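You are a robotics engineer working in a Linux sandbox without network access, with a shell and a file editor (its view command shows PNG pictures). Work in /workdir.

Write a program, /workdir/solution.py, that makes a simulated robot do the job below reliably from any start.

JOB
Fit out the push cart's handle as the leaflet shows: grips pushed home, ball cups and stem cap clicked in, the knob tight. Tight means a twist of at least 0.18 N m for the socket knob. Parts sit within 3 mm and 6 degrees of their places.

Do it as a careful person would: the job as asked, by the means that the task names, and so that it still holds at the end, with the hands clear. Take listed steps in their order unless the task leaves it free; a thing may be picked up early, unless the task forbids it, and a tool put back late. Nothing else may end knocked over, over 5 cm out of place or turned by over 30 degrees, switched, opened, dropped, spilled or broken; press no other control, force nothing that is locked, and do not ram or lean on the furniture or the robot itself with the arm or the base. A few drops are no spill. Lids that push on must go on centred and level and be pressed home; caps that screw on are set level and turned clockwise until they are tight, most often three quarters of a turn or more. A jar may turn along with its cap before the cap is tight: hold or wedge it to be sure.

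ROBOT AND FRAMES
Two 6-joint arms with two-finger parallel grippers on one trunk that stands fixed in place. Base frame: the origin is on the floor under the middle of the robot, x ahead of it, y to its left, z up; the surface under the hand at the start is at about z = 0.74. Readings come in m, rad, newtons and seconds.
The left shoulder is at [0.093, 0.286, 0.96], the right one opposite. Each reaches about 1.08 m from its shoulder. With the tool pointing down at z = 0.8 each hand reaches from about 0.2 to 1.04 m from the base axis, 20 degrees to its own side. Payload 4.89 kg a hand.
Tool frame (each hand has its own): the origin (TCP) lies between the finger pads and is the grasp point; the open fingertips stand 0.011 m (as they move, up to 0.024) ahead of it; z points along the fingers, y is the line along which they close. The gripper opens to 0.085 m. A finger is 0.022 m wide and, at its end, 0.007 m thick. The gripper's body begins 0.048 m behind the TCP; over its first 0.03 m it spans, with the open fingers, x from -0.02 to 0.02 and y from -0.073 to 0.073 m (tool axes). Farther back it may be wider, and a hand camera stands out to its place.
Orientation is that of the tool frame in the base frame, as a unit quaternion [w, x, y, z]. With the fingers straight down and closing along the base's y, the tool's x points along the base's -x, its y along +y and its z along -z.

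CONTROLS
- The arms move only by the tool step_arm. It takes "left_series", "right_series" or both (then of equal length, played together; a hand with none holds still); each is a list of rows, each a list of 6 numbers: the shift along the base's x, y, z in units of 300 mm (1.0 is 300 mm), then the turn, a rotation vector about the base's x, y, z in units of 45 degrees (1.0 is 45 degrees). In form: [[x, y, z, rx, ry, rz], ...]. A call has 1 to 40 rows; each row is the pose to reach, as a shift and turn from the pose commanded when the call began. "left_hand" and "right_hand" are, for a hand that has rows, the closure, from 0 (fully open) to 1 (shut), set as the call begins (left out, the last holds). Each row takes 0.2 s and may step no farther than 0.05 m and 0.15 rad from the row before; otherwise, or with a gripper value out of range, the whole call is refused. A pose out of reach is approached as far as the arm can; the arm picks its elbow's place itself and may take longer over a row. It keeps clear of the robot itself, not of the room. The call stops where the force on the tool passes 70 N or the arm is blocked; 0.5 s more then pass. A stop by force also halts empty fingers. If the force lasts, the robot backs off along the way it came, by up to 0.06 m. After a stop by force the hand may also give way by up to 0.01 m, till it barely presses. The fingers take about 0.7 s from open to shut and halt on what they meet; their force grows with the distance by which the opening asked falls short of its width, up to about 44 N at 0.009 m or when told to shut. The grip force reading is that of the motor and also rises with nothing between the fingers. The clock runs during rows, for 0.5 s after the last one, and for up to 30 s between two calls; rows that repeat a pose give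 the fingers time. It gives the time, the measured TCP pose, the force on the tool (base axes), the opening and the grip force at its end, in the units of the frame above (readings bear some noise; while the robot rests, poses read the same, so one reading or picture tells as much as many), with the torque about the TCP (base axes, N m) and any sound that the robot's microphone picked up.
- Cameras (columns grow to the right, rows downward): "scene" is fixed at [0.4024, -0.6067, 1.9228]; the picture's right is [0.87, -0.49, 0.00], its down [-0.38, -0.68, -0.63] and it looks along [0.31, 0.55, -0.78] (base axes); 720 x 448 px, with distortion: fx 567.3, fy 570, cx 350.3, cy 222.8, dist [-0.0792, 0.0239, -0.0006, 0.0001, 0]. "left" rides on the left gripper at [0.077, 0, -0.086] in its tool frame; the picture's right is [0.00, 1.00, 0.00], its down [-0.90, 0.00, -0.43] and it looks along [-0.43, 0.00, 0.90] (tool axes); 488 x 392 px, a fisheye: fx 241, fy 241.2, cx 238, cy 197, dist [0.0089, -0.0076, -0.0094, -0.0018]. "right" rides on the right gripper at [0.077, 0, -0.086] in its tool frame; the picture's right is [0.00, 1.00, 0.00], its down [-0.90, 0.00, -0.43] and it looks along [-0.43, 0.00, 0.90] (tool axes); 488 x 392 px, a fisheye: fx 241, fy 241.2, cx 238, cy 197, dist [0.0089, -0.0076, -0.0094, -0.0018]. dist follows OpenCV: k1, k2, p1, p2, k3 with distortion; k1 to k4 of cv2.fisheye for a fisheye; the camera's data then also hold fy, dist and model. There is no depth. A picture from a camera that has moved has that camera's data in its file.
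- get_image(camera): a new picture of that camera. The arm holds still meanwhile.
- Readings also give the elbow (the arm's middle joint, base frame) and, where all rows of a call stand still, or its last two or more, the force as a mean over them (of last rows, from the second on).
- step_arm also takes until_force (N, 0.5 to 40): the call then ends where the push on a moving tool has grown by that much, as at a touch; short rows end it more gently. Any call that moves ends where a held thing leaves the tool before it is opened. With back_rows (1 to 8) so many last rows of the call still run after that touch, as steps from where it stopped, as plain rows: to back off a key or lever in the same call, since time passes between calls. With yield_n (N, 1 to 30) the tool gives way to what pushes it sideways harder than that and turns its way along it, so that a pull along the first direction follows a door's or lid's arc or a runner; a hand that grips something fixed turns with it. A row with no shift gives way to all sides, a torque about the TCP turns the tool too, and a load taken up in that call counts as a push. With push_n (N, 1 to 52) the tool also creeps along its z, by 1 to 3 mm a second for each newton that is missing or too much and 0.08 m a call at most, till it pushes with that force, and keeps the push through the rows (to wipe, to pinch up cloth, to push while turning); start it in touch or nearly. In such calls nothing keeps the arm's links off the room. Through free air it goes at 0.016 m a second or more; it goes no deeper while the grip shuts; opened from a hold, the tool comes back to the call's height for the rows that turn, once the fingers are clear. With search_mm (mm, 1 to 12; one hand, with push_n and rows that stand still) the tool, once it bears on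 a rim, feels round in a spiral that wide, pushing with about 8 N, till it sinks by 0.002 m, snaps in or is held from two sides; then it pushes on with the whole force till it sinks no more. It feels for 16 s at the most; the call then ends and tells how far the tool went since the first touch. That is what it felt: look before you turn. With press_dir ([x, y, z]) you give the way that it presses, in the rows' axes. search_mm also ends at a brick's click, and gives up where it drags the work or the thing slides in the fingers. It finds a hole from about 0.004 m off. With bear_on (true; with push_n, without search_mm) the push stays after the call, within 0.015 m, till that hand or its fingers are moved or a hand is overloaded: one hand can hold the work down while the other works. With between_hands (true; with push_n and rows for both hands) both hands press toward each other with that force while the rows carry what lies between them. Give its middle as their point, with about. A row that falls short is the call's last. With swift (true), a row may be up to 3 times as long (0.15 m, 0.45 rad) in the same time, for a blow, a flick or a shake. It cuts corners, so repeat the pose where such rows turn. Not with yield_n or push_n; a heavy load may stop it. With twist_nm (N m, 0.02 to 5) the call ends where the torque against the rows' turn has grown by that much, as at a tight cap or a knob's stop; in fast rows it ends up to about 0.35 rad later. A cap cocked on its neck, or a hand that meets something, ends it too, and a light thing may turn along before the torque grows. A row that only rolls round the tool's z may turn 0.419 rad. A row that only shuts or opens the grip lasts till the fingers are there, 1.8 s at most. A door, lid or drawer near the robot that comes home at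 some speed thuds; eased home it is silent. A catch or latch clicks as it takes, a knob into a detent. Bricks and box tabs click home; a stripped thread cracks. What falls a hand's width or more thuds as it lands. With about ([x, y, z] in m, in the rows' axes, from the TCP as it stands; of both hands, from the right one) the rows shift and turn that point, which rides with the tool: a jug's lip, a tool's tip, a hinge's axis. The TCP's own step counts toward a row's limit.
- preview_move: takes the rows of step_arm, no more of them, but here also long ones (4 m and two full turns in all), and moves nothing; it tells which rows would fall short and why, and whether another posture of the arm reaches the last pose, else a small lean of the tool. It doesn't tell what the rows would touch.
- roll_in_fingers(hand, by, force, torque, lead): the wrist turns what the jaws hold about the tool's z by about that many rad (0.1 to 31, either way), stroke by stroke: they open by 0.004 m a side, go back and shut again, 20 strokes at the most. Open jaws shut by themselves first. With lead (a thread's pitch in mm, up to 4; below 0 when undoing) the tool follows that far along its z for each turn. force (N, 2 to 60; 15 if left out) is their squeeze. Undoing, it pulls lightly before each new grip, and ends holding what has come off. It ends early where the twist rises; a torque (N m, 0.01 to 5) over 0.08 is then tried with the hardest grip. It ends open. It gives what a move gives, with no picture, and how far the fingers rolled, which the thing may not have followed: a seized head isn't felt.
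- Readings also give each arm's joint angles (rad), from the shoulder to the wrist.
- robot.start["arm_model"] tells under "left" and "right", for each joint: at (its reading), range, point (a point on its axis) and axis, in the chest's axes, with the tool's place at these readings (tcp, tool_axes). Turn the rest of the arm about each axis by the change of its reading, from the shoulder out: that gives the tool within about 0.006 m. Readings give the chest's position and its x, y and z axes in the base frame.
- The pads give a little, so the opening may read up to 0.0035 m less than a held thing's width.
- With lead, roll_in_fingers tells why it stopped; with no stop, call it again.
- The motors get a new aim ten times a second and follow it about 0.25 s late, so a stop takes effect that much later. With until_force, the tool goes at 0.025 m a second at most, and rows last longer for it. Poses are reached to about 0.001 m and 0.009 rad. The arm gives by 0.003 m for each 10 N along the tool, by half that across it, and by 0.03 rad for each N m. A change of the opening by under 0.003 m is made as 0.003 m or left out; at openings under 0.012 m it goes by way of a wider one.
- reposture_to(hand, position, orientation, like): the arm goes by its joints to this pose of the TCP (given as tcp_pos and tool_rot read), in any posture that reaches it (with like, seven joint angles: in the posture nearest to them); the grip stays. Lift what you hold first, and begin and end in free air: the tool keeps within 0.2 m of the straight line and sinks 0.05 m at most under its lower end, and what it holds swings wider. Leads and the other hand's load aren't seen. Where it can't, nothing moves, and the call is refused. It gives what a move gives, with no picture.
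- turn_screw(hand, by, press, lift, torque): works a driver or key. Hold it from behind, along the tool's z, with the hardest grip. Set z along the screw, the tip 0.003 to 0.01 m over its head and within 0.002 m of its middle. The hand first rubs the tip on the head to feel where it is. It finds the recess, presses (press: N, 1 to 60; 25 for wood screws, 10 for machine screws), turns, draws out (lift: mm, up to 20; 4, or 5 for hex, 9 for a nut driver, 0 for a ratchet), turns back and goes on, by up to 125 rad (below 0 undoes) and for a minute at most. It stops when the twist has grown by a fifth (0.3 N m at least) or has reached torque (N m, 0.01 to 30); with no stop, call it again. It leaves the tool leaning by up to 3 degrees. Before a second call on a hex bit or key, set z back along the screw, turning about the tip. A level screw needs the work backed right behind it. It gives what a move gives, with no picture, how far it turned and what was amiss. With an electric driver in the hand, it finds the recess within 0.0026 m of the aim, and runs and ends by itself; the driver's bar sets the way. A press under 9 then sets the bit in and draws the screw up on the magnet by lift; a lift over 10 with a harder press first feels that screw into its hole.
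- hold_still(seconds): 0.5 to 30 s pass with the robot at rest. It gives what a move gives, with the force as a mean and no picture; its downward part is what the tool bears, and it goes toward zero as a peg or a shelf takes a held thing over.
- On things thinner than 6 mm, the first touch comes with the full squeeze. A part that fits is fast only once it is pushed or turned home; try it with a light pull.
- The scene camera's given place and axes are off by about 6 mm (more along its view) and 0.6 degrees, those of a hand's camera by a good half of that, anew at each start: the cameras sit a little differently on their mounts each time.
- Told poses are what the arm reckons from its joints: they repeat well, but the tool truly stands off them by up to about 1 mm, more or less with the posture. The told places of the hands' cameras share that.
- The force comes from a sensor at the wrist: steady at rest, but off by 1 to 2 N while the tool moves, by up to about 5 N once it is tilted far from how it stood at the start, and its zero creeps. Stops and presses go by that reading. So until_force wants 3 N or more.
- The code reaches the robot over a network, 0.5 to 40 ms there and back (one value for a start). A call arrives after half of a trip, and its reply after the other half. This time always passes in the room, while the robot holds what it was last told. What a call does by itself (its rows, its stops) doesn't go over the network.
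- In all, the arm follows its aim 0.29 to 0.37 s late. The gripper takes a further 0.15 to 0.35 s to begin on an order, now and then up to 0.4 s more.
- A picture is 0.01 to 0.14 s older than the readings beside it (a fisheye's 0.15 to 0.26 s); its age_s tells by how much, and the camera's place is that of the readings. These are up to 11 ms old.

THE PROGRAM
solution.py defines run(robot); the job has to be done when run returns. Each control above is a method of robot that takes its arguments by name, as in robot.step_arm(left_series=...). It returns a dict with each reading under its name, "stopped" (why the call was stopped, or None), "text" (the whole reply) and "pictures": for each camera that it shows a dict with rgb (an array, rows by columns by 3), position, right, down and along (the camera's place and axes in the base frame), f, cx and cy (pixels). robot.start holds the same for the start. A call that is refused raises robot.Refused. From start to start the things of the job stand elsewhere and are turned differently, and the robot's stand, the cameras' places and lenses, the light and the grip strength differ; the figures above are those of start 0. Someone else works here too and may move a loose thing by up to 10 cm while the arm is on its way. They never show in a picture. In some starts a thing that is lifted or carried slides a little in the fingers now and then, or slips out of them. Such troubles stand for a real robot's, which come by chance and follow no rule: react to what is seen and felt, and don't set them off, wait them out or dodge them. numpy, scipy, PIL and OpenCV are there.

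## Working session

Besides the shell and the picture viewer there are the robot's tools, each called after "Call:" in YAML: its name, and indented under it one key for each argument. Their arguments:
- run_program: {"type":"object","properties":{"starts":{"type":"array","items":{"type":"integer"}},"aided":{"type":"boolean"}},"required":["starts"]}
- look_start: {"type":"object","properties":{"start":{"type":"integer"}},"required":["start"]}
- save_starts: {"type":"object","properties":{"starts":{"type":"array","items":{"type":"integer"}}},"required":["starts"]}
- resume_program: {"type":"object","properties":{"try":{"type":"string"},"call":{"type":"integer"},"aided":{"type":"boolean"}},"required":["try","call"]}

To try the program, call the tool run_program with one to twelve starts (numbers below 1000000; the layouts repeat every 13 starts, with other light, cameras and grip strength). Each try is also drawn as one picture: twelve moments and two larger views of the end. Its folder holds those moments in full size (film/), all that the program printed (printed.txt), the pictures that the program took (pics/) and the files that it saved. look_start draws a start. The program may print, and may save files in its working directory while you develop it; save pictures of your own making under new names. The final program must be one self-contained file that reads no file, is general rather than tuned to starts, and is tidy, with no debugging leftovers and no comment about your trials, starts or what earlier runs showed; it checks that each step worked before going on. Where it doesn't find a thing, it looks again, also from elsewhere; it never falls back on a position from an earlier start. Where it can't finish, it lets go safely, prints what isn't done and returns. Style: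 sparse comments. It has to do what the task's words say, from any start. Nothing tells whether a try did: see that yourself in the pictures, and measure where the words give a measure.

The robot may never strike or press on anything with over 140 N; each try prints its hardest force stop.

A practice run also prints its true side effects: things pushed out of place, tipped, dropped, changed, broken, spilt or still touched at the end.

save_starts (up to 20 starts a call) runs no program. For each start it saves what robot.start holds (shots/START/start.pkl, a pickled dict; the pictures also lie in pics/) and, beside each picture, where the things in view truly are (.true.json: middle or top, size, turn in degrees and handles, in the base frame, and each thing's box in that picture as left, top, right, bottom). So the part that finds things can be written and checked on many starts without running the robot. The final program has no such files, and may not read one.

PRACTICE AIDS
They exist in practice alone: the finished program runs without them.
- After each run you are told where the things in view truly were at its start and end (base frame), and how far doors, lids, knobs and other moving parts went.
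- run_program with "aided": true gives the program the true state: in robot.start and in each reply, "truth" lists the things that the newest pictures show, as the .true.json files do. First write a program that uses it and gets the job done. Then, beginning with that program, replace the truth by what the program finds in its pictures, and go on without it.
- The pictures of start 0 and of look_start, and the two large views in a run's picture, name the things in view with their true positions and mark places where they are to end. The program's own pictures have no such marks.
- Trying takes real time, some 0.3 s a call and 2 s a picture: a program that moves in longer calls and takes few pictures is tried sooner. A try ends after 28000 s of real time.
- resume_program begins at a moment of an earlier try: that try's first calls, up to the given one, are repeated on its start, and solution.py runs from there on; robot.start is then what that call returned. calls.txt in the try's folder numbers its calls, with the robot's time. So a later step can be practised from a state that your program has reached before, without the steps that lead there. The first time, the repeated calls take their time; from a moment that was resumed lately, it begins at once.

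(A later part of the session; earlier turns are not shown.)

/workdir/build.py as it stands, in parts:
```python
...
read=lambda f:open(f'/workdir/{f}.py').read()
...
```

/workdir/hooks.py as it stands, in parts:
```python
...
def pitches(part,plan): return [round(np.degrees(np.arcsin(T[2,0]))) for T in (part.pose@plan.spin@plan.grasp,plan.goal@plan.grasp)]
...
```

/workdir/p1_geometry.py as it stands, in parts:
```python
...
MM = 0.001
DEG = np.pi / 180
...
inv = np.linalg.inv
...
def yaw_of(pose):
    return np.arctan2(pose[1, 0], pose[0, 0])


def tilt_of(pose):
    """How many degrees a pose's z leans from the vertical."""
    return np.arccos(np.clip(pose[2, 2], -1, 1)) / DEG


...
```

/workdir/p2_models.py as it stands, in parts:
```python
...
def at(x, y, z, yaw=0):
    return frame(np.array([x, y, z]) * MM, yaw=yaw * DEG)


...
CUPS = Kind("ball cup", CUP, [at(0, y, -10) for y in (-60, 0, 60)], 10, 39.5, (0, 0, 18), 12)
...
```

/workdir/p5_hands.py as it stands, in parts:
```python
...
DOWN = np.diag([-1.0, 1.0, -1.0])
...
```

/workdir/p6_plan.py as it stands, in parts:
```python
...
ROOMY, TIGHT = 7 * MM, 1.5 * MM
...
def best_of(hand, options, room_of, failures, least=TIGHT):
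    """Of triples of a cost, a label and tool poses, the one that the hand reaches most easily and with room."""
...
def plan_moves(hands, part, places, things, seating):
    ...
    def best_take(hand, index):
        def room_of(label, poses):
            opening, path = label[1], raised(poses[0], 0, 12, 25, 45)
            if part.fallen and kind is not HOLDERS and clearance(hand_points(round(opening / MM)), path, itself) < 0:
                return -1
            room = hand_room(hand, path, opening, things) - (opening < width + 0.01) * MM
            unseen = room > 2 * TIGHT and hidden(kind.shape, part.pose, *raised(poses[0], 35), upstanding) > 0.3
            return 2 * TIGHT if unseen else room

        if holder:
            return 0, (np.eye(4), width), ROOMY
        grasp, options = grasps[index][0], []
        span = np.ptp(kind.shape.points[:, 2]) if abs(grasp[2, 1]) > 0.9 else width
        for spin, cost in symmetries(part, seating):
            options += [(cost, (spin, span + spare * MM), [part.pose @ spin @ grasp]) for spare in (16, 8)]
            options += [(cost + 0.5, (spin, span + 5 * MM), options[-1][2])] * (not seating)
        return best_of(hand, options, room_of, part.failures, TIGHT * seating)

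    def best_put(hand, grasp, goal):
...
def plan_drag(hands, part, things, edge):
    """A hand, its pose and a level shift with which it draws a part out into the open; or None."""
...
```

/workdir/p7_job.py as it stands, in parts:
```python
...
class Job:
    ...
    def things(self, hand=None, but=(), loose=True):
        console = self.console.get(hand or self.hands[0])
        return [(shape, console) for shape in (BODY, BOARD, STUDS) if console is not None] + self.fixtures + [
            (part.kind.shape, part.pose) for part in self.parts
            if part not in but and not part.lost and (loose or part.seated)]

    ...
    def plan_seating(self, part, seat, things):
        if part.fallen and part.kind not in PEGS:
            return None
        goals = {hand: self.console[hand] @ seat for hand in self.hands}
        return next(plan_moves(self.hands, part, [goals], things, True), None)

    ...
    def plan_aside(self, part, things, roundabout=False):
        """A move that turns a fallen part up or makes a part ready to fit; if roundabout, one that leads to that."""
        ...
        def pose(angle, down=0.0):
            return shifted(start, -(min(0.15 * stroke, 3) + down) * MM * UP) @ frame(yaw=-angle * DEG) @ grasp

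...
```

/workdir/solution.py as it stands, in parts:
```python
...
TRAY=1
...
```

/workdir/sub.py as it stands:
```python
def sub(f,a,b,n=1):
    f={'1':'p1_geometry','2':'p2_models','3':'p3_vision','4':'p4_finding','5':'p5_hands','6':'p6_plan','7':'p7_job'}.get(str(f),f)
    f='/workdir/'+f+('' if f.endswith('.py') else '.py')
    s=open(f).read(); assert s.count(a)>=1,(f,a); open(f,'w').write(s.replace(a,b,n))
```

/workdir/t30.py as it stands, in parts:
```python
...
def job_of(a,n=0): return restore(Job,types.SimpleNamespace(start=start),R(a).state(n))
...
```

View /workdir/runs/025_start84/d192_take.jpg

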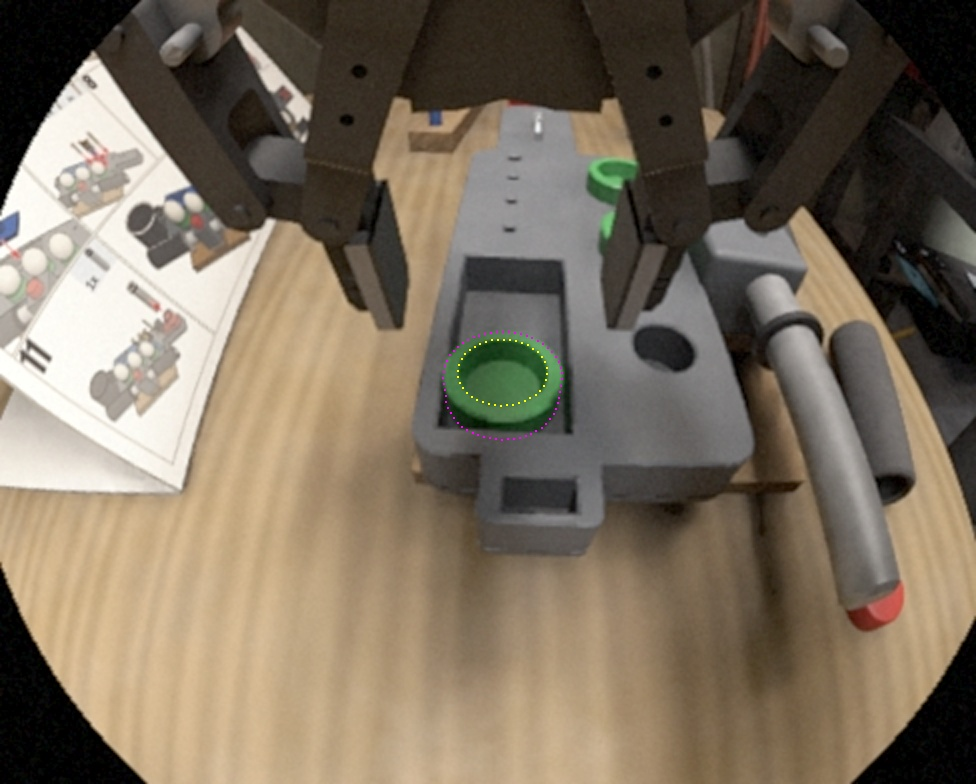

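```bash
cd /workdir && sed -n 275,292p p7_job.py; cat t81.py; cat hooks.py; cat build.py
```

```text
        things = self.things(but=[part])
        plan = self.plan_aside(part, things) or part.fallen and self.plan_aside(part, things, True)
        if plan:
            log("===== aside", part.kind.name, plan.hand.side, round(plan.room * 1e3, 1), plan.goal[:3, 3], pitches(part, plan), round(tilt_of(plan.goal)))
            self.take(part, plan)
            self.set_down(plan.hand, plan.goal)
        return bool(plan)

    def drag(self, part):
        """Draws a hemmed-in part into the open under the fingertips; returns whether there was a way to."""
        plan = plan_drag(self.hands, part, self.things(but=[part]), self.corner[0])
        if plan:
            hand, tool, shift = plan
            log("===== drag", part.kind.name, hand.side, tool[:3, 3], round(180 - tilt_of(tool)), shift * 1e3)
            part.failures.append(tool)
            self.travel(hand, *raised(tool, 30), 0)
            hand.feel(*raised(tool, -10), 4)
            hand.play(hand.line(hand.tool, shifted(hand.tool, shift), 4 * MM), push_n=5, press_dir=[0, 0, -1])
__name__='x'
exec(open('t30.py').read())
def log(*a): print(*a)
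r=R('024_80'); vs=[r.view(n) for n in (166,169,171)]
job=job_of('024_80',157); part=[p for p in job.parts if p.kind is CUPS and not p.seated][0]
known=job.things(but=[part]); t=time.time()
print(leads([r.view(n) for n in (160,162,164)],CUPS,known,job.bench,np.array([.65,0]),np.array([1,.33])))
pose,s=fit_anyhow(vs,CUPS,known,job.bench,np.array([0.8687, 0.1605, 0.8]))
print(s,time.time()-t)
if pose is not None:
  print((inv(r.console['left'])@pose)[:3,3]*1e3,tilt_of(pose))
  sheet([draw(v,[(CUP,pose)],k=3,size=(170,150)) for v in vs],3)
  part.pose=pose; part.strayed=True
  p=job.plan_seating(part,CUPS.seats[2],known); print(p and (p.room,p.cost,pitches(part,p)))
  p=job.plan_aside(part,known); print(p and (p.room,p.cost,pitches(part,p)))


# ---- development hooks
import pickle, time, os, traceback
np.set_printoptions(precision=2,suppress=True,linewidth=170)
_n=[0]; _LOG=open('log.txt','w',buffering=1); _VIEWS=[]; _NOTES=[]
def _p(*a): print(*a,file=_LOG)
def log(*a): _p('   >',*[np.round(x,4).tolist() if isinstance(x,np.ndarray) and abs(x).max()<2 and x.size==3 else x for x in a])
_call=Rig.call
_KNOWN=('tcp_pos','tool_rot','ft_force','wrist_torque','gripper_width','finger_force','joint angles','elbow','chest','time_s','joints allow','mean force')
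def _logged(self,name,**a):
    r=_call(self,name,**a); _n[0]+=1
    if name=='get_image':
        _p(_n[0],'look',a['camera'])
        _VIEWS.append(dict(r['pictures'][a['camera']],cam=a['camera'],tag=str(_n[0]),w=r[a['camera']+'_gripper_width'],truth=r.get('truth')))
        return r
    h='left' if 'left_series' in a or a.get('hand')=='left' else 'right'
    o={k:(np.round(v,2).tolist() if not isinstance(v,str) else v) for k,v in a.items() if 'series' not in k and k!='press_dir'}
    _p(_n[0],h[0],len(a.get(h+'_series',[])),str(o or '').replace("'",""),'t',r['time_s'],r[h+'_tcp_pos'],'F',r[h+'_ft_force'],'M',r[h+'_wrist_torque'],'w',r[h+'_gripper_width'],r[h+'_finger_force'])
    for l in r['text'].split('\n'):
        if not any(x in l.split(':')[0] for x in _KNOWN): _p('   |',l.replace("the force on the tool changed by as much as was asked; the commanded pose now lies on the row's line, as far along as the tool got",'touch').replace('; the commanded pose is now the measured one','')[:200])
    return r
Rig.call=_logged
def _true(kind,at):
    c=[t for t in (_VIEWS[-1]['truth'] or []) if kind.name.split()[-1] in t['name']] if _VIEWS else []
    return min(c,key=lambda t:norm(np.array(t['centre'])-at)) if c else None
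def note(what,hand,part=None):
    part=part or hand.part; k=part.kind
    _NOTES.append(dict(what=what,n=_n[0],kind=k.name,side=hand.side,tool=hand.tool,held=None if hand.held is None else hand.held.copy(),pose=part.pose.copy(),w=hand.width))
    if what=='aim':
        m=carry(hand.tool@hand.held,k.shape.middle); t=_true(k,m)
        if t and norm(t['centre']-m)<.04: log('TRUE slide',np.round((np.array(t['centre'])-m)@hand.tool[:3,:3]*1e3),'tilt',t['tilt'],'pitch',round(np.degrees(np.arccos(-hand.tool[2,2]))))
    if what=='refound':
        t=_true(k,part.middle); log('refound',k.name,part.middle,round(np.degrees(np.arccos(np.clip(part.pose[2,2],-1,1)))),'TRUE',t and (t['centre'],t['tilt']))
    if what=='done' and _VIEWS[-1]['truth']:
        t=_true(k,carry(part.pose,k.shape.middle))
        if t: log('TRUE',t['centre'],t['yaw'],t['tilt'])
def keep(part,place,known,count):
    t=_true(part.kind,place); K={id(k.shape):k.name for k in STEPS}; K.update({id(BODY):'BODY',id(BOARD):'BOARD',id(STUDS):'STUDS'})
    _NOTES.append(dict(what='inspected',n=_n[0],kind=part.kind.name,place=place,views=[int(v['tag']) for v in _VIEWS[-count:]] if count else [],truth=t,
        known=[(K.get(id(s)) or [s.points[i]/MM for i in s.pieces],p.copy()) for s,p in known]))
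    return 'TRUE',t and (t['centre'],t['tilt'])
def show(v,items,tag,k=2):
    im=cv2.resize(np.ascontiguousarray(v.rgb[:,:,::-1]),None,fx=k,fy=k,interpolation=cv2.INTER_CUBIC)
    im=(255*(np.clip(im,0,255)/255)**.7).astype(np.uint8)
    for shape,pose in items:
        L=Outline(v,shape,pose,spacing=3)
        for q,o in zip(L.pixels,L.outer):
            q=((q+.5)*k-.5).round().astype(int); im[q[1]:q[1]+2,q[0]:q[0]+2]=(255,0,255) if o else (0,255,255)
    cv2.imwrite(f'd{_n[0]:03d}_{tag}.jpg',im[::-1,::-1])
def _dump(job):
    st=dict(parts=[(p.kind.name,p.pose,p.seated) for p in job.parts if not p.lost],fixtures=[([s.points[i]/MM for i in s.pieces],p) for s,p in job.fixtures],
        console=[job.console[h] for h in job.hands],eyes=[(h.eye.seat,h.eye.cast,h.bias,h.base) for h in job.hands],corner=job.corner,n=_n[0])
    pickle.dump(st,open(f'state{_n[0]:03d}.pkl','wb'))
    _save()
def _save():
    for v in _VIEWS: v['rgb']=np.asarray(v['rgb'],np.uint8)
    pickle.dump(_VIEWS,open('views.pkl','wb')); pickle.dump(_NOTES,open('notes.pkl','wb'))
def pitches(part,plan): return [round(np.degrees(np.arcsin(T[2,0]))) for T in (part.pose@plan.spin@plan.grasp,plan.goal@plan.grasp)]
def restore(Job,robot,st,job=None):
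    job=job or Job(robot); K={k.name:k for k in STEPS}
    job.parts=[Part(K[p[0]],p[1],seated=p[2]) for p in st['parts']]; job.fixtures=[(Shape(a,[],'mixed' if a[0][:,2].max()>200 else None),p) for a,p in st['fixtures']]; job.corner=st['corner']
    for h,c,e in zip(job.hands,st['console'],st['eyes']): job.console[h]=c; h.eye.seat,h.eye.cast,h.bias,h.base=e
    return job
_persist=Job.persist; _gave=[]; _withdraw=Job.withdraw
def _persisted(job,step,*a):
    if step.__name__=='survey' and RESUME is not None:
        st=pickle.loads(RESUME); _n[0]=st['n']; restore(Job,None,st,job); return
    if step.__name__=='free_hemmed':
        _dump(job); _p('STATE',_n[0],'survey')
        if any(p.seated for p in job.parts) or ONLY: return
    if a:
        kind,seat=a; g=job.console[job.hands[0]]@seat
        if ONLY and not any(kind.name.endswith(o) for o in ONLY): return
        if any(p.kind is kind and p.seated and norm(p.pose[:2,3]-g[:2,3])<.012 for p in job.parts): return
        _dump(job); _p('STATE',_n[0],kind.name)
    try: _persist(job,step,*a)
    except DeadEnd as e:
        log('GAVE UP',e)
        _gave.append(str(e))
        if not (DROPS or TRAY) or _gave.count(str(e))>2: raise
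Job.persist=_persisted
def _withdrawn(job): _withdraw(job); _dump(job); _p('END',_n[0])
Job.withdraw=_withdrawn
_seat=Job.seat; _dropped=set(); _rng=[None]
def _seat_or_drop(job,part,plan):
    hand=plan.hand
    if TRAY and part.kind in (CUPS,BALLS) and part.kind not in _dropped and _rng[0].random()<.6:
        _dropped.add(part.kind); g=_rng[0]
        at_=carry(job.console[hand],np.array([57+g.uniform(-14,14),55+g.uniform(-30,35),0])*MM)
        goal=frame([*at_[:2],DECK+(15 if part.kind is CUPS else 40)*MM],plan.goal[:3,:3])@inv(hand.held)
        job.travel(hand,goal); hand.jaws((part.kind.width+16)*MM)
        log('DROPPED',part.kind.name,carry(hand.tool@hand.held,part.kind.shape.middle))
        part.pose,part.lost,hand.part=hand.tool@hand.held,True,None
        hand.move(*raised(hand.tool,60))
        raise Trouble('test drop')
    if DROPS and part not in _dropped and _rng[0].random()<DROPS:
        _dropped.add(part); g=_rng[0]
        goal=shifted(plan.goal,way_out(part.kind,plan.goal)*(part.kind.entry+12)*MM)@inv(hand.held)
        L=low_route(hand,goal,job.things(hand,[part]),job.corner[0]); k=int(g.uniform(0,.85)*len(L))
        if k: hand.follow(L[:k])
        try: hand.play(L[k:k+5],(part.kind.width+(40 if part.kind is HOLDERS else 16))*MM)
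        except Trouble: pass
        log('DROPPED',part.kind.name,carry(hand.tool@hand.held,part.kind.shape.middle),k,len(L))
        part.pose,part.lost,hand.part=hand.tool@hand.held,True,None
        hand.move(*raised(hand.tool,60))
        raise Trouble('test drop')
    _seat(job,part,plan)
Job.seat=_seat_or_drop
_take=Job.take; _slid=set()
def _take_slid(job,part,plan):
    g=_rng[0]; k=part.kind
    if part in _slid or part.fallen or g.random()>=SLIDES*(1 if k in PEGS else 3 if k is TUBES and TRAY else .5): return _take(job,part,plan)
    _slid.add(part)
    deep={TEES:9,PENCILS:9,BRUSHES:8,BALLS:0,CAPS:4,CUPS:4,LIDS:5,KNOBS:5,GRIPS:4}.get(k,7); wide={BALLS:3,CAPS:3,CUPS:3,KNOBS:4}.get(k,7)
    s=np.array([g.uniform(-wide,wide),0,g.uniform(0,deep)]); ry=g.uniform(-6,6)*(k in PEGS or k is TUBES)*(g.random()<.6)
    if k is TUBES and TRAY: ry=g.uniform(-20,20); s[2]=g.uniform(3,11)
    S=frame(s*MM,turn([0,ry*DEG,0])); nominal=plan.grasp; plan.grasp=nominal@inv(S)
    log('FAKE',k.name,s.round(1).tolist(),round(ry,1))
    try: _take(job,part,plan)
    finally: plan.grasp=nominal
    plan.hand.held=inv(S)@plan.hand.held
Job.take=_take_slid
_confirm=Job.confirm
def _confirmed(job,hand,part,goal):
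    _confirm(job,hand,part,goal)
    if ALWAYS:
        pose=job.inspect(part,carry(goal,part.kind.shape.middle),[goal])[0]; log('CHECK',part.kind.name,None if pose is None else (in_place(part.kind,pose,goal),between(goal,pose)*1e3))
Job.confirm=_confirmed
_run=run
def run(robot):
    if 'arm_model' not in robot.start: robot.start['arm_model']={s:{'point':[[.06,y,0]]} for s,y in (('left',.42),('right',-.42))}
    _rng[0]=np.random.default_rng(int(abs(robot.start['left_tcp_pos'][0]*1e4+robot.start['right_tcp_pos'][1]*1e4))+SEED)
    try: _run(robot)
    except Exception:
        _p(traceback.format_exc()); _save(); raise
import sys,re
# usage: build.py final | build.py [only=a,b] [state=path] [drops=0.5] [tilt=15] [seed=0]
read=lambda f:open(f'/workdir/{f}.py').read()
src=''.join(map(read,('p1_geometry','p2_models','p3_vision','p4_finding','p5_hands','p6_plan','p7_job')))
o=dict(a.split('=') for a in sys.argv[1:] if '=' in a)
if 'final' in sys.argv: src=re.sub(r'(?m)^ *\[?(log|show|note)\(.*\n','',src)
else:
    src+=read('hooks')+f"ONLY={o['only'].split(',') if 'only' in o else []!r}\nRESUME={open(o['state'],'rb').read() if 'state' in o else None!r}\n"
    src+=f"TRAY={o.get('tray',0)}\nDROPS={o.get('drops',0)}\nSLIDES={o.get('slides',0)}\nALWAYS={o.get('always',0)}\nSEED={o.get('seed',0)}\n"
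compile(src,'solution.py','exec')
open('/workdir/solution.py','w').write(src)
```

```bash
cd /workdir && cat t30.py; ls runs/025_start84/state*; grep -h "===== aside" runs/021_*/log.txt runs/023_*/log.txt | awk '{for(i=1;i<=NF;i++) if($i=="left"||$i=="right"){print $(i-1), $(i+1); break}}' | sort | uniq -c | sort -k3 -n | head -20
```

```text
# offline dry run of the planning logic: parts are teleported
exec(open('dev.py').read())
import types,glob
H=open('hooks.py').read(); exec(H[H.index('def pitches'):H.index('_persist=')])
start=pickle.load(open('shots/0/start.pkl','rb'))
def job_of(a,n=0): return restore(Job,types.SimpleNamespace(start=start),R(a).state(n))
def log(*a):
    if a[0]!='=====' or a[3]<4: print('   >',*a,flush=True)
def fake(job):
    def take(part,plan): plan.hand.cur=part; job.last=plan
    def set_down(hand,goal): hand.cur.pose=goal
    def seat(part,plan):
        part.pose=plan.goal; part.seated=True
        if part.kind is KNOBS:
            th=job.things(but=[part]); g=stroke_start(plan.hand,plan.goal,plan.grasp,th)
            print('      stroke room',min(round(1e3*hand_room(plan.hand,[g@frame(yaw=-a*DEG)@plan.grasp],.0396,th),1) for a in range(0,73,12)))
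    job.take,job.set_down,job.seat=take,set_down,seat
    return job
def dry(job,tag):
    t=time.time(); print('##',tag,len(job.parts))
    try:
        job.persist(job.free_hemmed)
        for kind in STEPS:
            for s in kind.seats: job.persist(job.advance,kind,s)
    except DeadEnd as e: print('   DEAD END',e)
    print('   time',round(time.time()-t),'unseated',[p.kind.name for p in job.parts if not p.seated],flush=True)
if __name__=='__main__':
  for a in sys.argv[1:]: dry(fake(job_of(a)),a)
runs/025_start84/state023.pkl
runs/025_start84/state064.pkl
runs/025_start84/state081.pkl
runs/025_start84/state216.pkl
runs/025_start84/state229.pkl
runs/025_start84/state243.pkl
runs/025_start84/state773.pkl
runs/025_start84/state924.pkl
runs/025_start84/state942.pkl
runs/025_start84/state959.pkl
      1 grip 0.5
      1 knob 0.6
      1 knob 1.0
      1 grip 4.4
      1 grip 6.1
      1 knob 6.9
      1 grip 7.0
      1 knob 7.6
      1 grip 7.7
      1 knob 7.8
      1 grip 8.0
      1 grip 8.3
      1 grip 8.7
      1 grip 9.2
      1 holder 12.9
      2 socket 15.0
      8 tube 15.0
      9 holder 15.0
```

```bash
cd /workdir && cat > t90.py <<'E'
__name__='x'
exec(open('t30.py').read())
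def log(*a): print(*a)
job=job_of('025_84',81); part=[p for p in job.parts if p.kind is CUPS and not p.seated][0]
known=job.things(but=[part]); C=job.console[job.hands[0]]
print(C[:3,3])
for b in (78,72,66,60,55,45,35,31):
    part.pose=C@at(57,b,-22.8); part.strayed=True; part.failures=[]
    t=time.time()
    p=job.plan_seating(part,CUPS.seats[2],known); q=job.plan_aside(part,known); d=plan_drag(job.hands,part,known,job.corner[0])
    print(b,'seat',p and (round(p.room*1e3,1),pitches(part,p)),'aside',q and (round(q.room*1e3,1),pitches(part,q),round(yaw_of((part.pose@q.spin@q.grasp)[:3,:3]@DOWN)/DEG)),'drag',d and (d[0].side,(inv(C)@d[1])[:3,3]*1e3,round(180-tilt_of(d[1])),d[2]*1e3),round(time.time()-t,1))
E
timeout 500 python3 t90.py
```

```text
[0.8094 0.0903 0.7891]
78 seat None aside None drag ('left', array([51.0578, 74.1497, 23.8168]), 0, array([ -0., -20.,   0.])) 9.1
72 seat None aside None drag ('left', array([51.0578, 68.1497, 23.8168]), 0, array([ -0., -20.,   0.])) 8.1
66 seat None aside (np.float64(1.5), [-15, -15], 0) drag ('left', array([51.0578, 62.1497, 23.8168]), 0, array([ -0., -20.,   0.])) 9.8
60 seat (np.float64(2.0), [0, 0]) aside (np.float64(6.0), [-15, -15], 0) drag ('left', array([51.0578, 56.1497, 23.8168]), 0, array([ -0., -20.,   0.])) 9.5
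55 seat (np.float64(5.4), [0, 0]) aside (np.float64(5.4), [-15, -15], 0) drag ('left', array([51.0578, 51.1497, 23.8168]), 0, array([ -0., -20.,   0.])) 5.7
45 seat None aside (np.float64(2.8), [-15, -15], 0) drag ('left', array([51.0578, 41.1497, 23.8168]), 0, array([10.    , 17.3205,  0.    ])) 8.8
35 seat None aside (np.float64(0.2), [-15, -15], -135) drag ('left', array([51.0578, 31.1497, 23.8168]), 0, array([-5.1764, 19.3185,  0.    ])) 8.6
31 seat None aside None drag ('left', array([51.0578, 27.1497, 23.8168]), 0, array([-5.1764, 19.3185,  0.    ])) 8.7
```

```bash
cd /workdir && mkdir -p old/v025 && cp p?_*.py hooks.py old/v025/ && python3 - <<'E'
from sub import sub
sub(6,"""        return best_of(hand, options, room_of, part.failures, TIGHT * seating)
""","""        return best_of(hand, options, room_of, part.failures, TIGHT * (seating or part.strayed and not part.fallen))
""")
s=open('hooks.py').read()
s=s.replace("55+g.uniform(-30,35),0])*MM)","(55+g.uniform(-30,35) if TRAY==1 else 55+g.choice([-1,1,1])*g.uniform(16,25)),0])*MM)").replace("57+g.uniform(-14,14)","57+g.uniform(-14,14)/TRAY**3").replace("_rng[0].random()<.6:","_rng[0].random()<.6*TRAY:")
open('hooks.py','w').write(s)
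E
python3 build.py only=cup tray=2
```

```text
(no output)
```

Call:
run_program:
  starts: [83,84,85,86,87,88]
  aided: true

```text
start 83: the program ran to its end; ended at 803 s after 284 calls; force stops 0; side effects: none; picture: runs/026_start83/film.png
truly, at the start (base frame, m): foam grip middle [0.79, 0.268, 0.756], turned -81.0 degrees; foam grip middle [0.663, 0.036, 0.756], turned -119.0 degrees; golf ball middle [0.915, 0.417, 0.77], turned -90.0 degrees; golf ball middle [0.915, 0.359, 0.77], turned -90.0 degrees; golf ball middle [0.915, 0.301, 0.77], turned -90.0 degrees; golf tee middle [0.988, -0.104, 0.772], turned -118.0 degrees; golf tee middle [0.971, -0.136, 0.772], turned -118.0 degrees; golf tee middle [0.954, -0.167, 0.772], turned -118.0 degrees; score pencil middle [0.936, -0.198, 0.789], turned -118.0 degrees; club brush middle [1.007, -0.066, 0.793], turned -118.0 degrees; console lid middle [0.773, 0.442, 0.752], turned -99.0 degrees; drink holder middle [0.677, 0.441, 0.768], turned -104.0 degrees; umbrella socket middle [0.848, -0.191, 0.758], turned -73.0 degrees; umbrella tube middle [0.7, -0.279, 0.795], turned -84.0 degrees; stem cap middle [0.705, 0.303, 0.747], turned -123.0 degrees; ball cup middle [0.87, 0.492, 0.751], turned -61.0 degrees
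truly, at the end (base frame, m): foam grip middle [0.79, 0.268, 0.756], turned -81.0 degrees; foam grip middle [0.663, 0.036, 0.756], turned -119.0 degrees; golf ball middle [0.915, 0.417, 0.77], turned -90.0 degrees; golf ball middle [0.915, 0.359, 0.77], turned -90.0 degrees; golf ball middle [0.915, 0.301, 0.77], turned -90.0 degrees; golf tee middle [0.988, -0.104, 0.772], turned -118.0 degrees; golf tee middle [0.971, -0.136, 0.772], turned -118.0 degrees; golf tee middle [0.954, -0.167, 0.772], turned -118.0 degrees; score pencil middle [0.936, -0.198, 0.789], turned -118.0 degrees; club brush middle [1.007, -0.066, 0.793], turned -118.0 degrees; console lid middle [0.773, 0.442, 0.752], turned -99.0 degrees; drink holder middle [0.677, 0.441, 0.768], turned -104.0 degrees; umbrella socket middle [0.848, -0.191, 0.758], turned -73.0 degrees; umbrella tube middle [0.7, -0.279, 0.795], turned -84.0 degrees; stem cap middle [0.705, 0.303, 0.747], turned -123.0 degrees; ball cup middle [0.865, 0.168, 0.779], turned -89.0 degrees
The handle is fitted out.

start 84: the program ran to its end; ended at 448 s after 203 calls; force stops 0; side effects: none; picture: runs/026_start84/film.png
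truly, at the start (base frame, m): foam grip middle [0.68, 0.146, 0.756], turned -105.0 degrees; foam grip middle [0.686, -0.011, 0.756], turned -103.0 degrees; golf ball middle [0.934, 0.48, 0.77], turned -70.0 degrees; golf ball middle [0.953, 0.425, 0.77], turned -70.0 degrees; golf ball middle [0.973, 0.37, 0.77], turned -70.0 degrees; golf tee middle [0.938, -0.192, 0.772], turned -97.0 degrees; golf tee middle [0.934, -0.228, 0.772], turned -97.0 degrees; golf tee middle [0.929, -0.264, 0.772], turned -97.0 degrees; score pencil middle [0.924, -0.299, 0.789], turned -97.0 degrees; club brush middle [0.942, -0.15, 0.793], turned -97.0 degrees; console lid middle [0.774, 0.444, 0.752], turned -101.0 degrees; drink holder middle [0.671, 0.444, 0.768], turned -89.0 degrees; umbrella socket middle [0.861, -0.228, 0.758], turned -90.0 degrees; umbrella tube middle [0.746, -0.197, 0.795], turned -127.0 degrees; stem cap middle [0.707, 0.24, 0.747], turned -91.0 degrees; ball cup middle [0.854, 0.509, 0.751], turned -106.0 degrees
truly, at the end (base frame, m): foam grip middle [0.68, 0.146, 0.756], turned -105.0 degrees; foam grip middle [0.686, -0.011, 0.756], turned -103.0 degrees; golf ball middle [0.934, 0.48, 0.77], turned -70.0 degrees; golf ball middle [0.953, 0.425, 0.77], turned -70.0 degrees; golf ball middle [0.973, 0.37, 0.77], turned -70.0 degrees; golf tee middle [0.938, -0.192, 0.772], turned -97.0 degrees; golf tee middle [0.934, -0.228, 0.772], turned -97.0 degrees; golf tee middle [0.929, -0.264, 0.772], turned -97.0 degrees; score pencil middle [0.924, -0.299, 0.789], turned -97.0 degrees; club brush middle [0.942, -0.15, 0.793], turned -97.0 degrees; console lid middle [0.774, 0.444, 0.752], turned -101.0 degrees; drink holder middle [0.671, 0.444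, 0.768], turned -89.0 degrees; umbrella socket middle [0.861, -0.228, 0.758], turned -90.0 degrees; umbrella tube middle [0.746, -0.197, 0.795], turned -127.0 degrees; stem cap middle [0.707, 0.24, 0.747], turned -91.0 degrees; ball cup middle [0.809, 0.15, 0.791], turned 44.0 degrees
The handle is fitted out.

start 85: the program ran to its end; ended at 204 s after 99 calls; force stops 0; side effects: none; picture: runs/026_start85/film.png
truly, at the start (base frame, m): foam grip middle [0.64, 0.141, 0.756], turned -83.0 degrees; foam grip middle [0.695, -0.06, 0.756], turned -81.0 degrees; golf ball middle [0.932, 0.476, 0.77], turned -98.0 degrees; golf ball middle [0.923, 0.419, 0.77], turned -98.0 degrees; golf ball middle [0.914, 0.362, 0.77], turned -98.0 degrees; golf tee middle [0.932, -0.126, 0.772], turned -92.0 degrees; golf tee middle [0.931, -0.162, 0.772], turned -92.0 degrees; golf tee middle [0.929, -0.198, 0.772], turned -92.0 degrees; score pencil middle [0.927, -0.233, 0.789], turned -92.0 degrees; club brush middle [0.932, -0.084, 0.793], turned -92.0 degrees; console lid middle [0.76, 0.489, 0.752], turned -84.0 degrees; drink holder middle [0.765, 0.34, 0.768], turned -84.0 degrees; umbrella socket middle [0.852, -0.15, 0.758], turned -93.0 degrees; umbrella tube middle [0.756, -0.159, 0.795], turned -87.0 degrees; stem cap middle [0.657, 0.267, 0.747], turned -75.0 degrees; ball cup middle [0.835, 0.502, 0.751], turned -98.0 degrees
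truly, at the end (base frame, m): foam grip middle [0.64, 0.141, 0.756], turned -83.0 degrees; foam grip middle [0.695, -0.06, 0.756], turned -81.0 degrees; golf ball middle [0.932, 0.476, 0.77], turned -98.0 degrees; golf ball middle [0.923, 0.419, 0.77], turned -98.0 degrees; golf ball middle [0.914, 0.362, 0.77], turned -98.0 degrees; golf tee middle [0.932, -0.126, 0.772], turned -92.0 degrees; golf tee middle [0.931, -0.162, 0.772], turned -92.0 degrees; golf tee middle [0.929, -0.198, 0.772], turned -92.0 degrees; score pencil middle [0.927, -0.233, 0.789], turned -92.0 degrees; club brush middle [0.932, -0.084, 0.793], turned -92.0 degrees; console lid middle [0.76, 0.489, 0.752], turned -84.0 degrees; drink holder middle [0.765, 0.34, 0.768], turned -84.0 degrees; umbrella socket middle [0.852, -0.15, 0.758], turned -93.0 degrees; umbrella tube middle [0.756, -0.159, 0.795], turned -87.0 degrees; stem cap middle [0.657, 0.267, 0.747], turned -75.0 degrees; ball cup middle [0.809, 0.03, 0.791], turned -164.0 degrees
The handle is fitted out.

start 86: the program ran to its end; ended at 430 s after 176 calls; force stops 0; side effects: none; picture: runs/026_start86/film.png
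truly, at the start (base frame, m): foam grip middle [0.797, 0.275, 0.756], turned -74.0 degrees; foam grip middle [0.681, 0.034, 0.756], turned -69.0 degrees; golf ball middle [0.911, 0.48, 0.77], turned -87.0 degrees; golf ball middle [0.914, 0.422, 0.77], turned -87.0 degrees; golf ball middle [0.918, 0.364, 0.77], turned -87.0 degrees; golf tee middle [0.923, -0.163, 0.772], turned -82.0 degrees; golf tee middle [0.928, -0.198, 0.772], turned -82.0 degrees; score pencil middle [0.937, -0.269, 0.789], turned -82.0 degrees; club brush middle [0.915, -0.12, 0.793], turned -82.0 degrees; console lid middle [0.781, 0.416, 0.752], turned -92.0 degrees; drink holder middle [0.673, 0.413, 0.768], turned -97.0 degrees; umbrella socket middle [0.821, -0.228, 0.758], turned -66.0 degrees; umbrella tube middle [0.695, -0.244, 0.795], turned -75.0 degrees; stem cap middle [0.689, 0.193, 0.747], turned -64.0 degrees; ball cup middle [0.807, 0.507, 0.751], turned -98.0 degrees; ball cup middle [0.848, 0.445, 0.751], turned -95.0 degrees
truly, at the end (base frame, m): foam grip middle [0.797, 0.275, 0.756], turned -74.0 degrees; foam grip middle [0.681, 0.034, 0.756], turned -69.0 degrees; golf ball middle [0.911, 0.48, 0.77], turned -87.0 degrees; golf ball middle [0.914, 0.422, 0.77], turned -87.0 degrees; golf ball middle [0.918, 0.364, 0.77], turned -87.0 degrees; golf tee middle [0.923, -0.163, 0.772], turned -82.0 degrees; golf tee middle [0.928, -0.198, 0.772], turned -82.0 degrees; golf tee middle [0.933, -0.234, 0.772], turned -82.0 degrees; score pencil middle [0.937, -0.269, 0.789], turned -82.0 degrees; club brush middle [0.915, -0.12, 0.793], turned -82.0 degrees; console lid middle [0.781, 0.416, 0.752], turned -92.0 degrees; drink holder middle [0.673, 0.413, 0.768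], turned -97.0 degrees; umbrella socket middle [0.821, -0.228, 0.758], turned -66.0 degrees; umbrella tube middle [0.695, -0.244, 0.795], turned -75.0 degrees; stem cap middle [0.689, 0.193, 0.747], turned -64.0 degrees; ball cup middle [0.809, 0.15, 0.791], turned 77.0 degrees
The handle is fitted out.

start 87: the program ran to its end; ended at 295 s after 135 calls; force stops 0; side effects: none; picture: runs/026_start87/film.png
truly, at the start (base frame, m): foam grip middle [0.688, 0.171, 0.756], turned -97.0 degrees; foam grip middle [0.68, 0.021, 0.756], turned -64.0 degrees; golf ball middle [1.004, 0.427, 0.77], turned -127.0 degrees; golf ball middle [0.969, 0.38, 0.77], turned -127.0 degrees; golf ball middle [0.934, 0.334, 0.77], turned -127.0 degrees; golf tee middle [0.921, -0.202, 0.772], turned -87.0 degrees; golf tee middle [0.922, -0.238, 0.772], turned -87.0 degrees; golf tee middle [0.924, -0.274, 0.772], turned -87.0 degrees; score pencil middle [0.925, -0.309, 0.789], turned -87.0 degrees; club brush middle [0.917, -0.159, 0.793], turned -87.0 degrees; console lid middle [0.777, 0.407, 0.752], turned -100.0 degrees; drink holder middle [0.685, 0.402, 0.768], turned -90.0 degrees; umbrella socket middle [0.772, -0.133, 0.758], turned -73.0 degrees; umbrella tube middle [0.758, -0.295, 0.795], turned -112.0 degrees; stem cap middle [0.686, 0.304, 0.747], turned -60.0 degrees; ball cup middle [0.844, 0.507, 0.751], turned -83.0 degrees
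truly, at the end (base frame, m): foam grip middle [0.688, 0.171, 0.756], turned -97.0 degrees; foam grip middle [0.68, 0.021, 0.756], turned -64.0 degrees; golf ball middle [1.004, 0.427, 0.77], turned -127.0 degrees; golf ball middle [0.969, 0.38, 0.77], turned -127.0 degrees; golf ball middle [0.934, 0.334, 0.77], turned -127.0 degrees; golf tee middle [0.921, -0.202, 0.772], turned -87.0 degrees; golf tee middle [0.922, -0.238, 0.772], turned -87.0 degrees; golf tee middle [0.924, -0.274, 0.772], turned -87.0 degrees; score pencil middle [0.925, -0.309, 0.789], turned -87.0 degrees; club brush middle [0.917, -0.159, 0.793], turned -87.0 degrees; console lid middle [0.777, 0.407, 0.752], turned -100.0 degrees; drink holder middle [0.685, 0.402, 0.768], turned -90.0 degrees; umbrella socket middle [0.772, -0.133, 0.758], turned -73.0 degrees; umbrella tube middle [0.758, -0.295, 0.795], turned -112.0 degrees; stem cap middle [0.686, 0.304, 0.747], turned -60.0 degrees; ball cup middle [0.809, 0.15, 0.791], turned -161.0 degrees
The handle is fitted out.

start 88: the program ran to its end; ended at 365 s after 158 calls; force stops 0; side effects: none; picture: runs/026_start88/film.png
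truly, at the start (base frame, m): foam grip middle [0.694, 0.141, 0.756], turned -95.0 degrees; foam grip middle [0.674, -0.051, 0.756], turned -84.0 degrees; golf ball middle [1.001, 0.413, 0.77], turned -86.0 degrees; golf ball middle [1.006, 0.355, 0.77], turned -86.0 degrees; golf ball middle [1.01, 0.297, 0.77], turned -86.0 degrees; golf tee middle [0.945, -0.194, 0.772], turned -85.0 degrees; golf tee middle [0.948, -0.23, 0.772], turned -85.0 degrees; golf tee middle [0.952, -0.266, 0.772], turned -85.0 degrees; score pencil middle [0.954, -0.301, 0.789], turned -84.0 degrees; club brush middle [0.94, -0.152, 0.793], turned -84.0 degrees; console lid middle [0.729, 0.459, 0.752], turned -121.0 degrees; drink holder middle [0.738, 0.32, 0.768], turned -88.0 degrees; umbrella socket middle [0.846, -0.273, 0.758], turned -63.0 degrees; umbrella tube middle [0.758, -0.144, 0.795], turned -57.0 degrees; stem cap middle [0.655, 0.323, 0.747], turned -86.0 degrees; ball cup middle [0.928, 0.469, 0.751], turned -129.0 degrees
truly, at the end (base frame, m): foam grip middle [0.694, 0.141, 0.756], turned -95.0 degrees; foam grip middle [0.674, -0.051, 0.756], turned -84.0 degrees; golf ball middle [1.001, 0.413, 0.77], turned -86.0 degrees; golf ball middle [1.006, 0.355, 0.77], turned -86.0 degrees; golf ball middle [1.01, 0.297, 0.77], turned -86.0 degrees; golf tee middle [0.945, -0.194, 0.772], turned -85.0 degrees; golf tee middle [0.948, -0.23, 0.772], turned -85.0 degrees; golf tee middle [0.952, -0.266, 0.772], turned -85.0 degrees; score pencil middle [0.954, -0.301, 0.789], turned -84.0 degrees; club brush middle [0.94, -0.152, 0.793], turned -84.0 degrees; console lid middle [0.729, 0.459, 0.752], turned -121.0 degrees; drink holder middle [0.738, 0.32, 0.768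], turned -88.0 degrees; umbrella socket middle [0.846, -0.273, 0.758], turned -63.0 degrees; umbrella tube middle [0.758, -0.144, 0.795], turned -57.0 degrees; stem cap middle [0.655, 0.323, 0.747], turned -86.0 degrees; ball cup middle [0.809, 0.15, 0.791], turned 151.0 degrees
The handle is fitted out.
```

```bash
cd /workdir; for s in 83 84 85 86 87 88; do echo "## $s"; grep -E "=====|TROUBLE|GAVE|DROPPED|refound|Traceback" runs/026_start$s/log.txt | cut -c1-150 | sed 's/ball cup/cup/g'; done
```

```text
## 83
   > ===== cup left 12.8 1.24 [0, 0]
   > DROPPED cup [0.8678, 0.1696, 0.8166]
   > TROUBLE test drop
   > refound cup [0.8677, 0.1666, 0.7907] 162 TRUE ([0.866, 0.165, 0.779], 0)
   > ===== cup left 8.8 1.26 [0, 0]
   > ===== cup left 15.0 1.31 [0, 0]
   > ===== drag cup left [0.8645, 0.1674, 0.8271] 0 [ -0. -20.   0.]
   > refound cup [0.8683, 0.1633, 0.7797] 1 TRUE ([0.867, 0.162, 0.779], 0)
   > ===== drag cup left [0.863, 0.1574, 0.8151] 0 [14.14 14.14  0.  ]
   > refound cup [0.8665, 0.1685, 0.7798] 2 TRUE ([0.865, 0.167, 0.779], 0)
   > ===== drag cup left [0.8607, 0.1721, 0.8154] 0 [ -5.18 -19.32   0.  ]
   > refound cup [0.8683, 0.1602, 0.7793] 2 TRUE ([0.867, 0.159, 0.779], 0)
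   > ===== aside cup left 1.7 [0.959, 0.1369, 0.7401] [-30, -30] 0
   > TROUBLE the cup was not caught
   > ===== aside cup left 1.7 [0.959, 0.1369, 0.7401] [-30, -30] 0
   > refound cup [0.8663, 0.1707, 0.7795] 1 TRUE ([0.865, 0.17, 0.779], 0)
   > TROUBLE the cup has moved
   > ===== drag cup left [0.8594, 0.1684, 0.8148] 0 [ 10.   -17.32   0.  ]
   > refound cup [0.8678, 0.1674, 0.7796] 2 TRUE ([0.867, 0.166, 0.779], 0)
   > ===== drag cup left [0.8634, 0.1761, 0.8153] 0 [  5.18 -19.32   0.  ]
   > refound cup [0.867, 0.1608, 0.7797] 2 TRUE ([0.866, 0.16, 0.779], 0)
   > ===== drag cup left [0.8623, 0.1544, 0.815] 0 [  5.18 -19.32   0.  ]
   > refound cup [0.8676, 0.1629, 0.7795] 3 TRUE ([0.867, 0.162, 0.779], 0)
   > ===== drag cup left [0.8736, 0.1572, 0.8146] 0 [ -5.18 -19.32   0.  ]
   > refound cup [0.866, 0.161, 0.7798] 2 TRUE ([0.865, 0.16, 0.779], 0)
   > ===== drag cup left [0.8659, 0.1506, 0.8149] 0 [  5.18 -19.32   0.  ]
   > refound cup [0.867, 0.1505, 0.7842] 45 TRUE ([0.866, 0.149, 0.783], 45)
   > ===== aside cup left 1.5 [0.9491, 0.127, 0.7401] [15, -31] 0
   > TROUBLE the cup was not caught
   > ===== aside cup left 1.5 [0.9491, 0.127, 0.7401] [15, -31] 0
   > refound cup [0.8661, 0.169, 0.7797] 1 TRUE ([0.865, 0.168, 0.779], 0)
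   > TROUBLE the cup has moved
   > GAVE UP the cup has moved
## 84
   > ===== cup left 15.0 1.24 [0, 0]
   > DROPPED cup [0.8681, 0.1643, 0.8156]
   > TROUBLE test drop
   > refound cup [0.8704, 0.1567, 0.7832] 46 TRUE ([0.87, 0.156, 0.783], 46)
   > ===== aside cup left 5.0 [0.96, 0.082, 0.74] [0, 46] 0
   > TROUBLE the part left the fingers
   > ===== aside cup left 5.0 [0.96, 0.082, 0.74] [0, 46] 0
   > TROUBLE the cup was not caught
   > ===== aside cup left 1.4 [0.96, 0.082, 0.74] [-15, 31] 0
   > TROUBLE the cup has moved
   > ===== aside cup left 5.0 [0.96, 0.082, 0.74] [0, 46] 0
   > TROUBLE the part left the fingers
   > ===== aside cup left 5.0 [0.96, 0.082, 0.74] [0, 46] 0
   > TROUBLE the cup has moved
   > ===== aside cup left 1.4 [0.96, 0.082, 0.74] [-15, 31] 0
   > TROUBLE the part left the fingers
   > ===== aside cup left 1.3 [0.96, 0.082, 0.74] [-15, 31] 0
   > TROUBLE the cup was not caught
   > ===== aside cup left 3.7 [0.96, 0.082, 0.74] [7, 54] 0
   > TROUBLE the cup was not caught
   > ===== cup left 15.0 1.26 [0, 0]
   > ===== cup left 15.0 1.75 [-15, -15]
   > ===== drag cup left [0.8709, 0.1703, 0.8287] 0 [56.57 56.57  0.  ]
   > refound cup [0.8708, 0.1701, 0.7821] 27 TRUE ([0.87, 0.17, 0.782], 28)
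   > ===== aside cup left 1.9 [0.955, 0.137, 0.74] [-4, -30] 0
   > TROUBLE the cup was not caught
   > ===== aside cup left 4.5 [0.955, 0.137, 0.74] [-4, -30] 0
   > TROUBLE the cup was not caught
   > ===== aside cup left 1.7 [0.925, 0.227, 0.74] [-27, 0] 0
   > TROUBLE the cup was not caught
   > ===== aside cup left 1.7 [0.925, 0.227, 0.74] [-27, 0] 0
   > refound cup [0.8674, 0.1509, 0.7786] 1 TRUE ([0.867, 0.15, 0.779], 0)
   > TROUBLE the cup has moved
   > ===== cup left 3.3 2.9 [1, 0]
## 85
   > ===== cup left 7.8 1.24 [0, 0]
   > DROPPED cup [0.8652, 0.1631, 0.8165]
   > TROUBLE test drop
   > refound cup [0.8617, 0.165, 0.7828] 28 TRUE ([0.862, 0.164, 0.782], 27)
   > ===== cup left 4.0 3.27 [-3, -30]
   > ===== cup left 7.9 1.3 [0, 0]
   > ===== cup left 15.0 1.28 [0, 0]
## 86
   > ===== cup left 7.9 1.25 [0, 0]
   > DROPPED cup [0.8658, 0.1615, 0.8162]
   > TROUBLE test drop
   > refound cup [0.8664, 0.1626, 0.7782] 2 TRUE ([0.866, 0.162, 0.779], 0)
   > ===== cup left 15.0 1.25 [0, 0]
   > ===== cup left 13.7 1.57 [0, 0]
   > ===== drag cup left [0.8691, 0.1556, 0.8133] 0 [ -0. -20.   0.]
   > refound cup [0.8655, 0.162, 0.7782] 2 TRUE ([0.865, 0.161, 0.779], 0)
   > ===== drag cup left [0.8712, 0.1661, 0.8137] 0 [ -5.18 -19.32   0.  ]
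   > refound cup [0.8649, 0.1599, 0.7784] 1 TRUE ([0.865, 0.16, 0.779], 0)
   > ===== drag cup left [0.8584, 0.1567, 0.8137] 0 [  5.18 -19.32   0.  ]
   > refound cup [0.8673, 0.16, 0.778] 2 TRUE ([0.867, 0.159, 0.779], 0)
   > ===== aside cup left 1.7 [0.97, 0.182, 0.74] [-30, -30] 0
   > TROUBLE the part left the fingers
   > refound cup [0.9619, 0.1276, 0.7512] 0 TRUE ([0.961, 0.127, 0.751], 0)
   > ===== cup left 15.0 1.92 [-15, -15]
## 87
   > ===== cup left 11.3 1.36 [0, 0]
   > DROPPED cup [0.8669, 0.1269, 0.8161]
   > TROUBLE test drop
   > refound cup [0.8666, 0.1265, 0.7787] 1 TRUE ([0.867, 0.126, 0.779], 0)
   > ===== cup left 15.0 1.25 [0, 0]
   > ===== cup left 12.2 1.54 [0, 0]
   > ===== drag cup left [0.8725, 0.1307, 0.814] 0 [ 0. 20.  0.]
   > refound cup [0.8653, 0.1272, 0.7786] 0 TRUE ([0.865, 0.127, 0.779], 0)
   > ===== drag cup left [0.859, 0.124, 0.814] 0 [-5.18 19.32  0.  ]
   > refound cup [0.8669, 0.1378, 0.7789] 1 TRUE ([0.867, 0.137, 0.779], 0)
   > ===== cup left 2.0 3.97 [1, 0]
## 88
   > ===== cup left 15.0 1.26 [0, 0]
   > DROPPED cup [0.8649, 0.1211, 0.8166]
   > TROUBLE test drop
   > refound cup [0.866, 0.1216, 0.7787] 0 TRUE ([0.867, 0.122, 0.779], 0)
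   > ===== cup left 15.0 1.27 [0, 0]
   > ===== cup left 7.1 1.35 [0, 0]
   > ===== aside cup left 1.8 [0.955, 0.107, 0.74] [-15, -15] 0
   > TROUBLE the cup was not caught
   > ===== aside cup left 1.7 [0.955, 0.107, 0.74] [-15, -15] 0
   > TROUBLE the cup was not caught
   > ===== drag cup left [0.8663, 0.1118, 0.814] 0 [ 5.18 19.32  0.  ]
   > refound cup [0.8644, 0.1286, 0.7782] 1 TRUE ([0.865, 0.128, 0.779], 0)
   > ===== drag cup left [0.8601, 0.1229, 0.8136] 0 [10.   17.32  0.  ]
   > refound cup [0.8651, 0.1366, 0.7784] 1 TRUE ([0.866, 0.136, 0.779], 0)
   > ===== aside cup left 3.2 [0.955, 0.107, 0.74] [-15, -15] 0
   > ===== cup left 15.0 1.92 [-15, -15]
```

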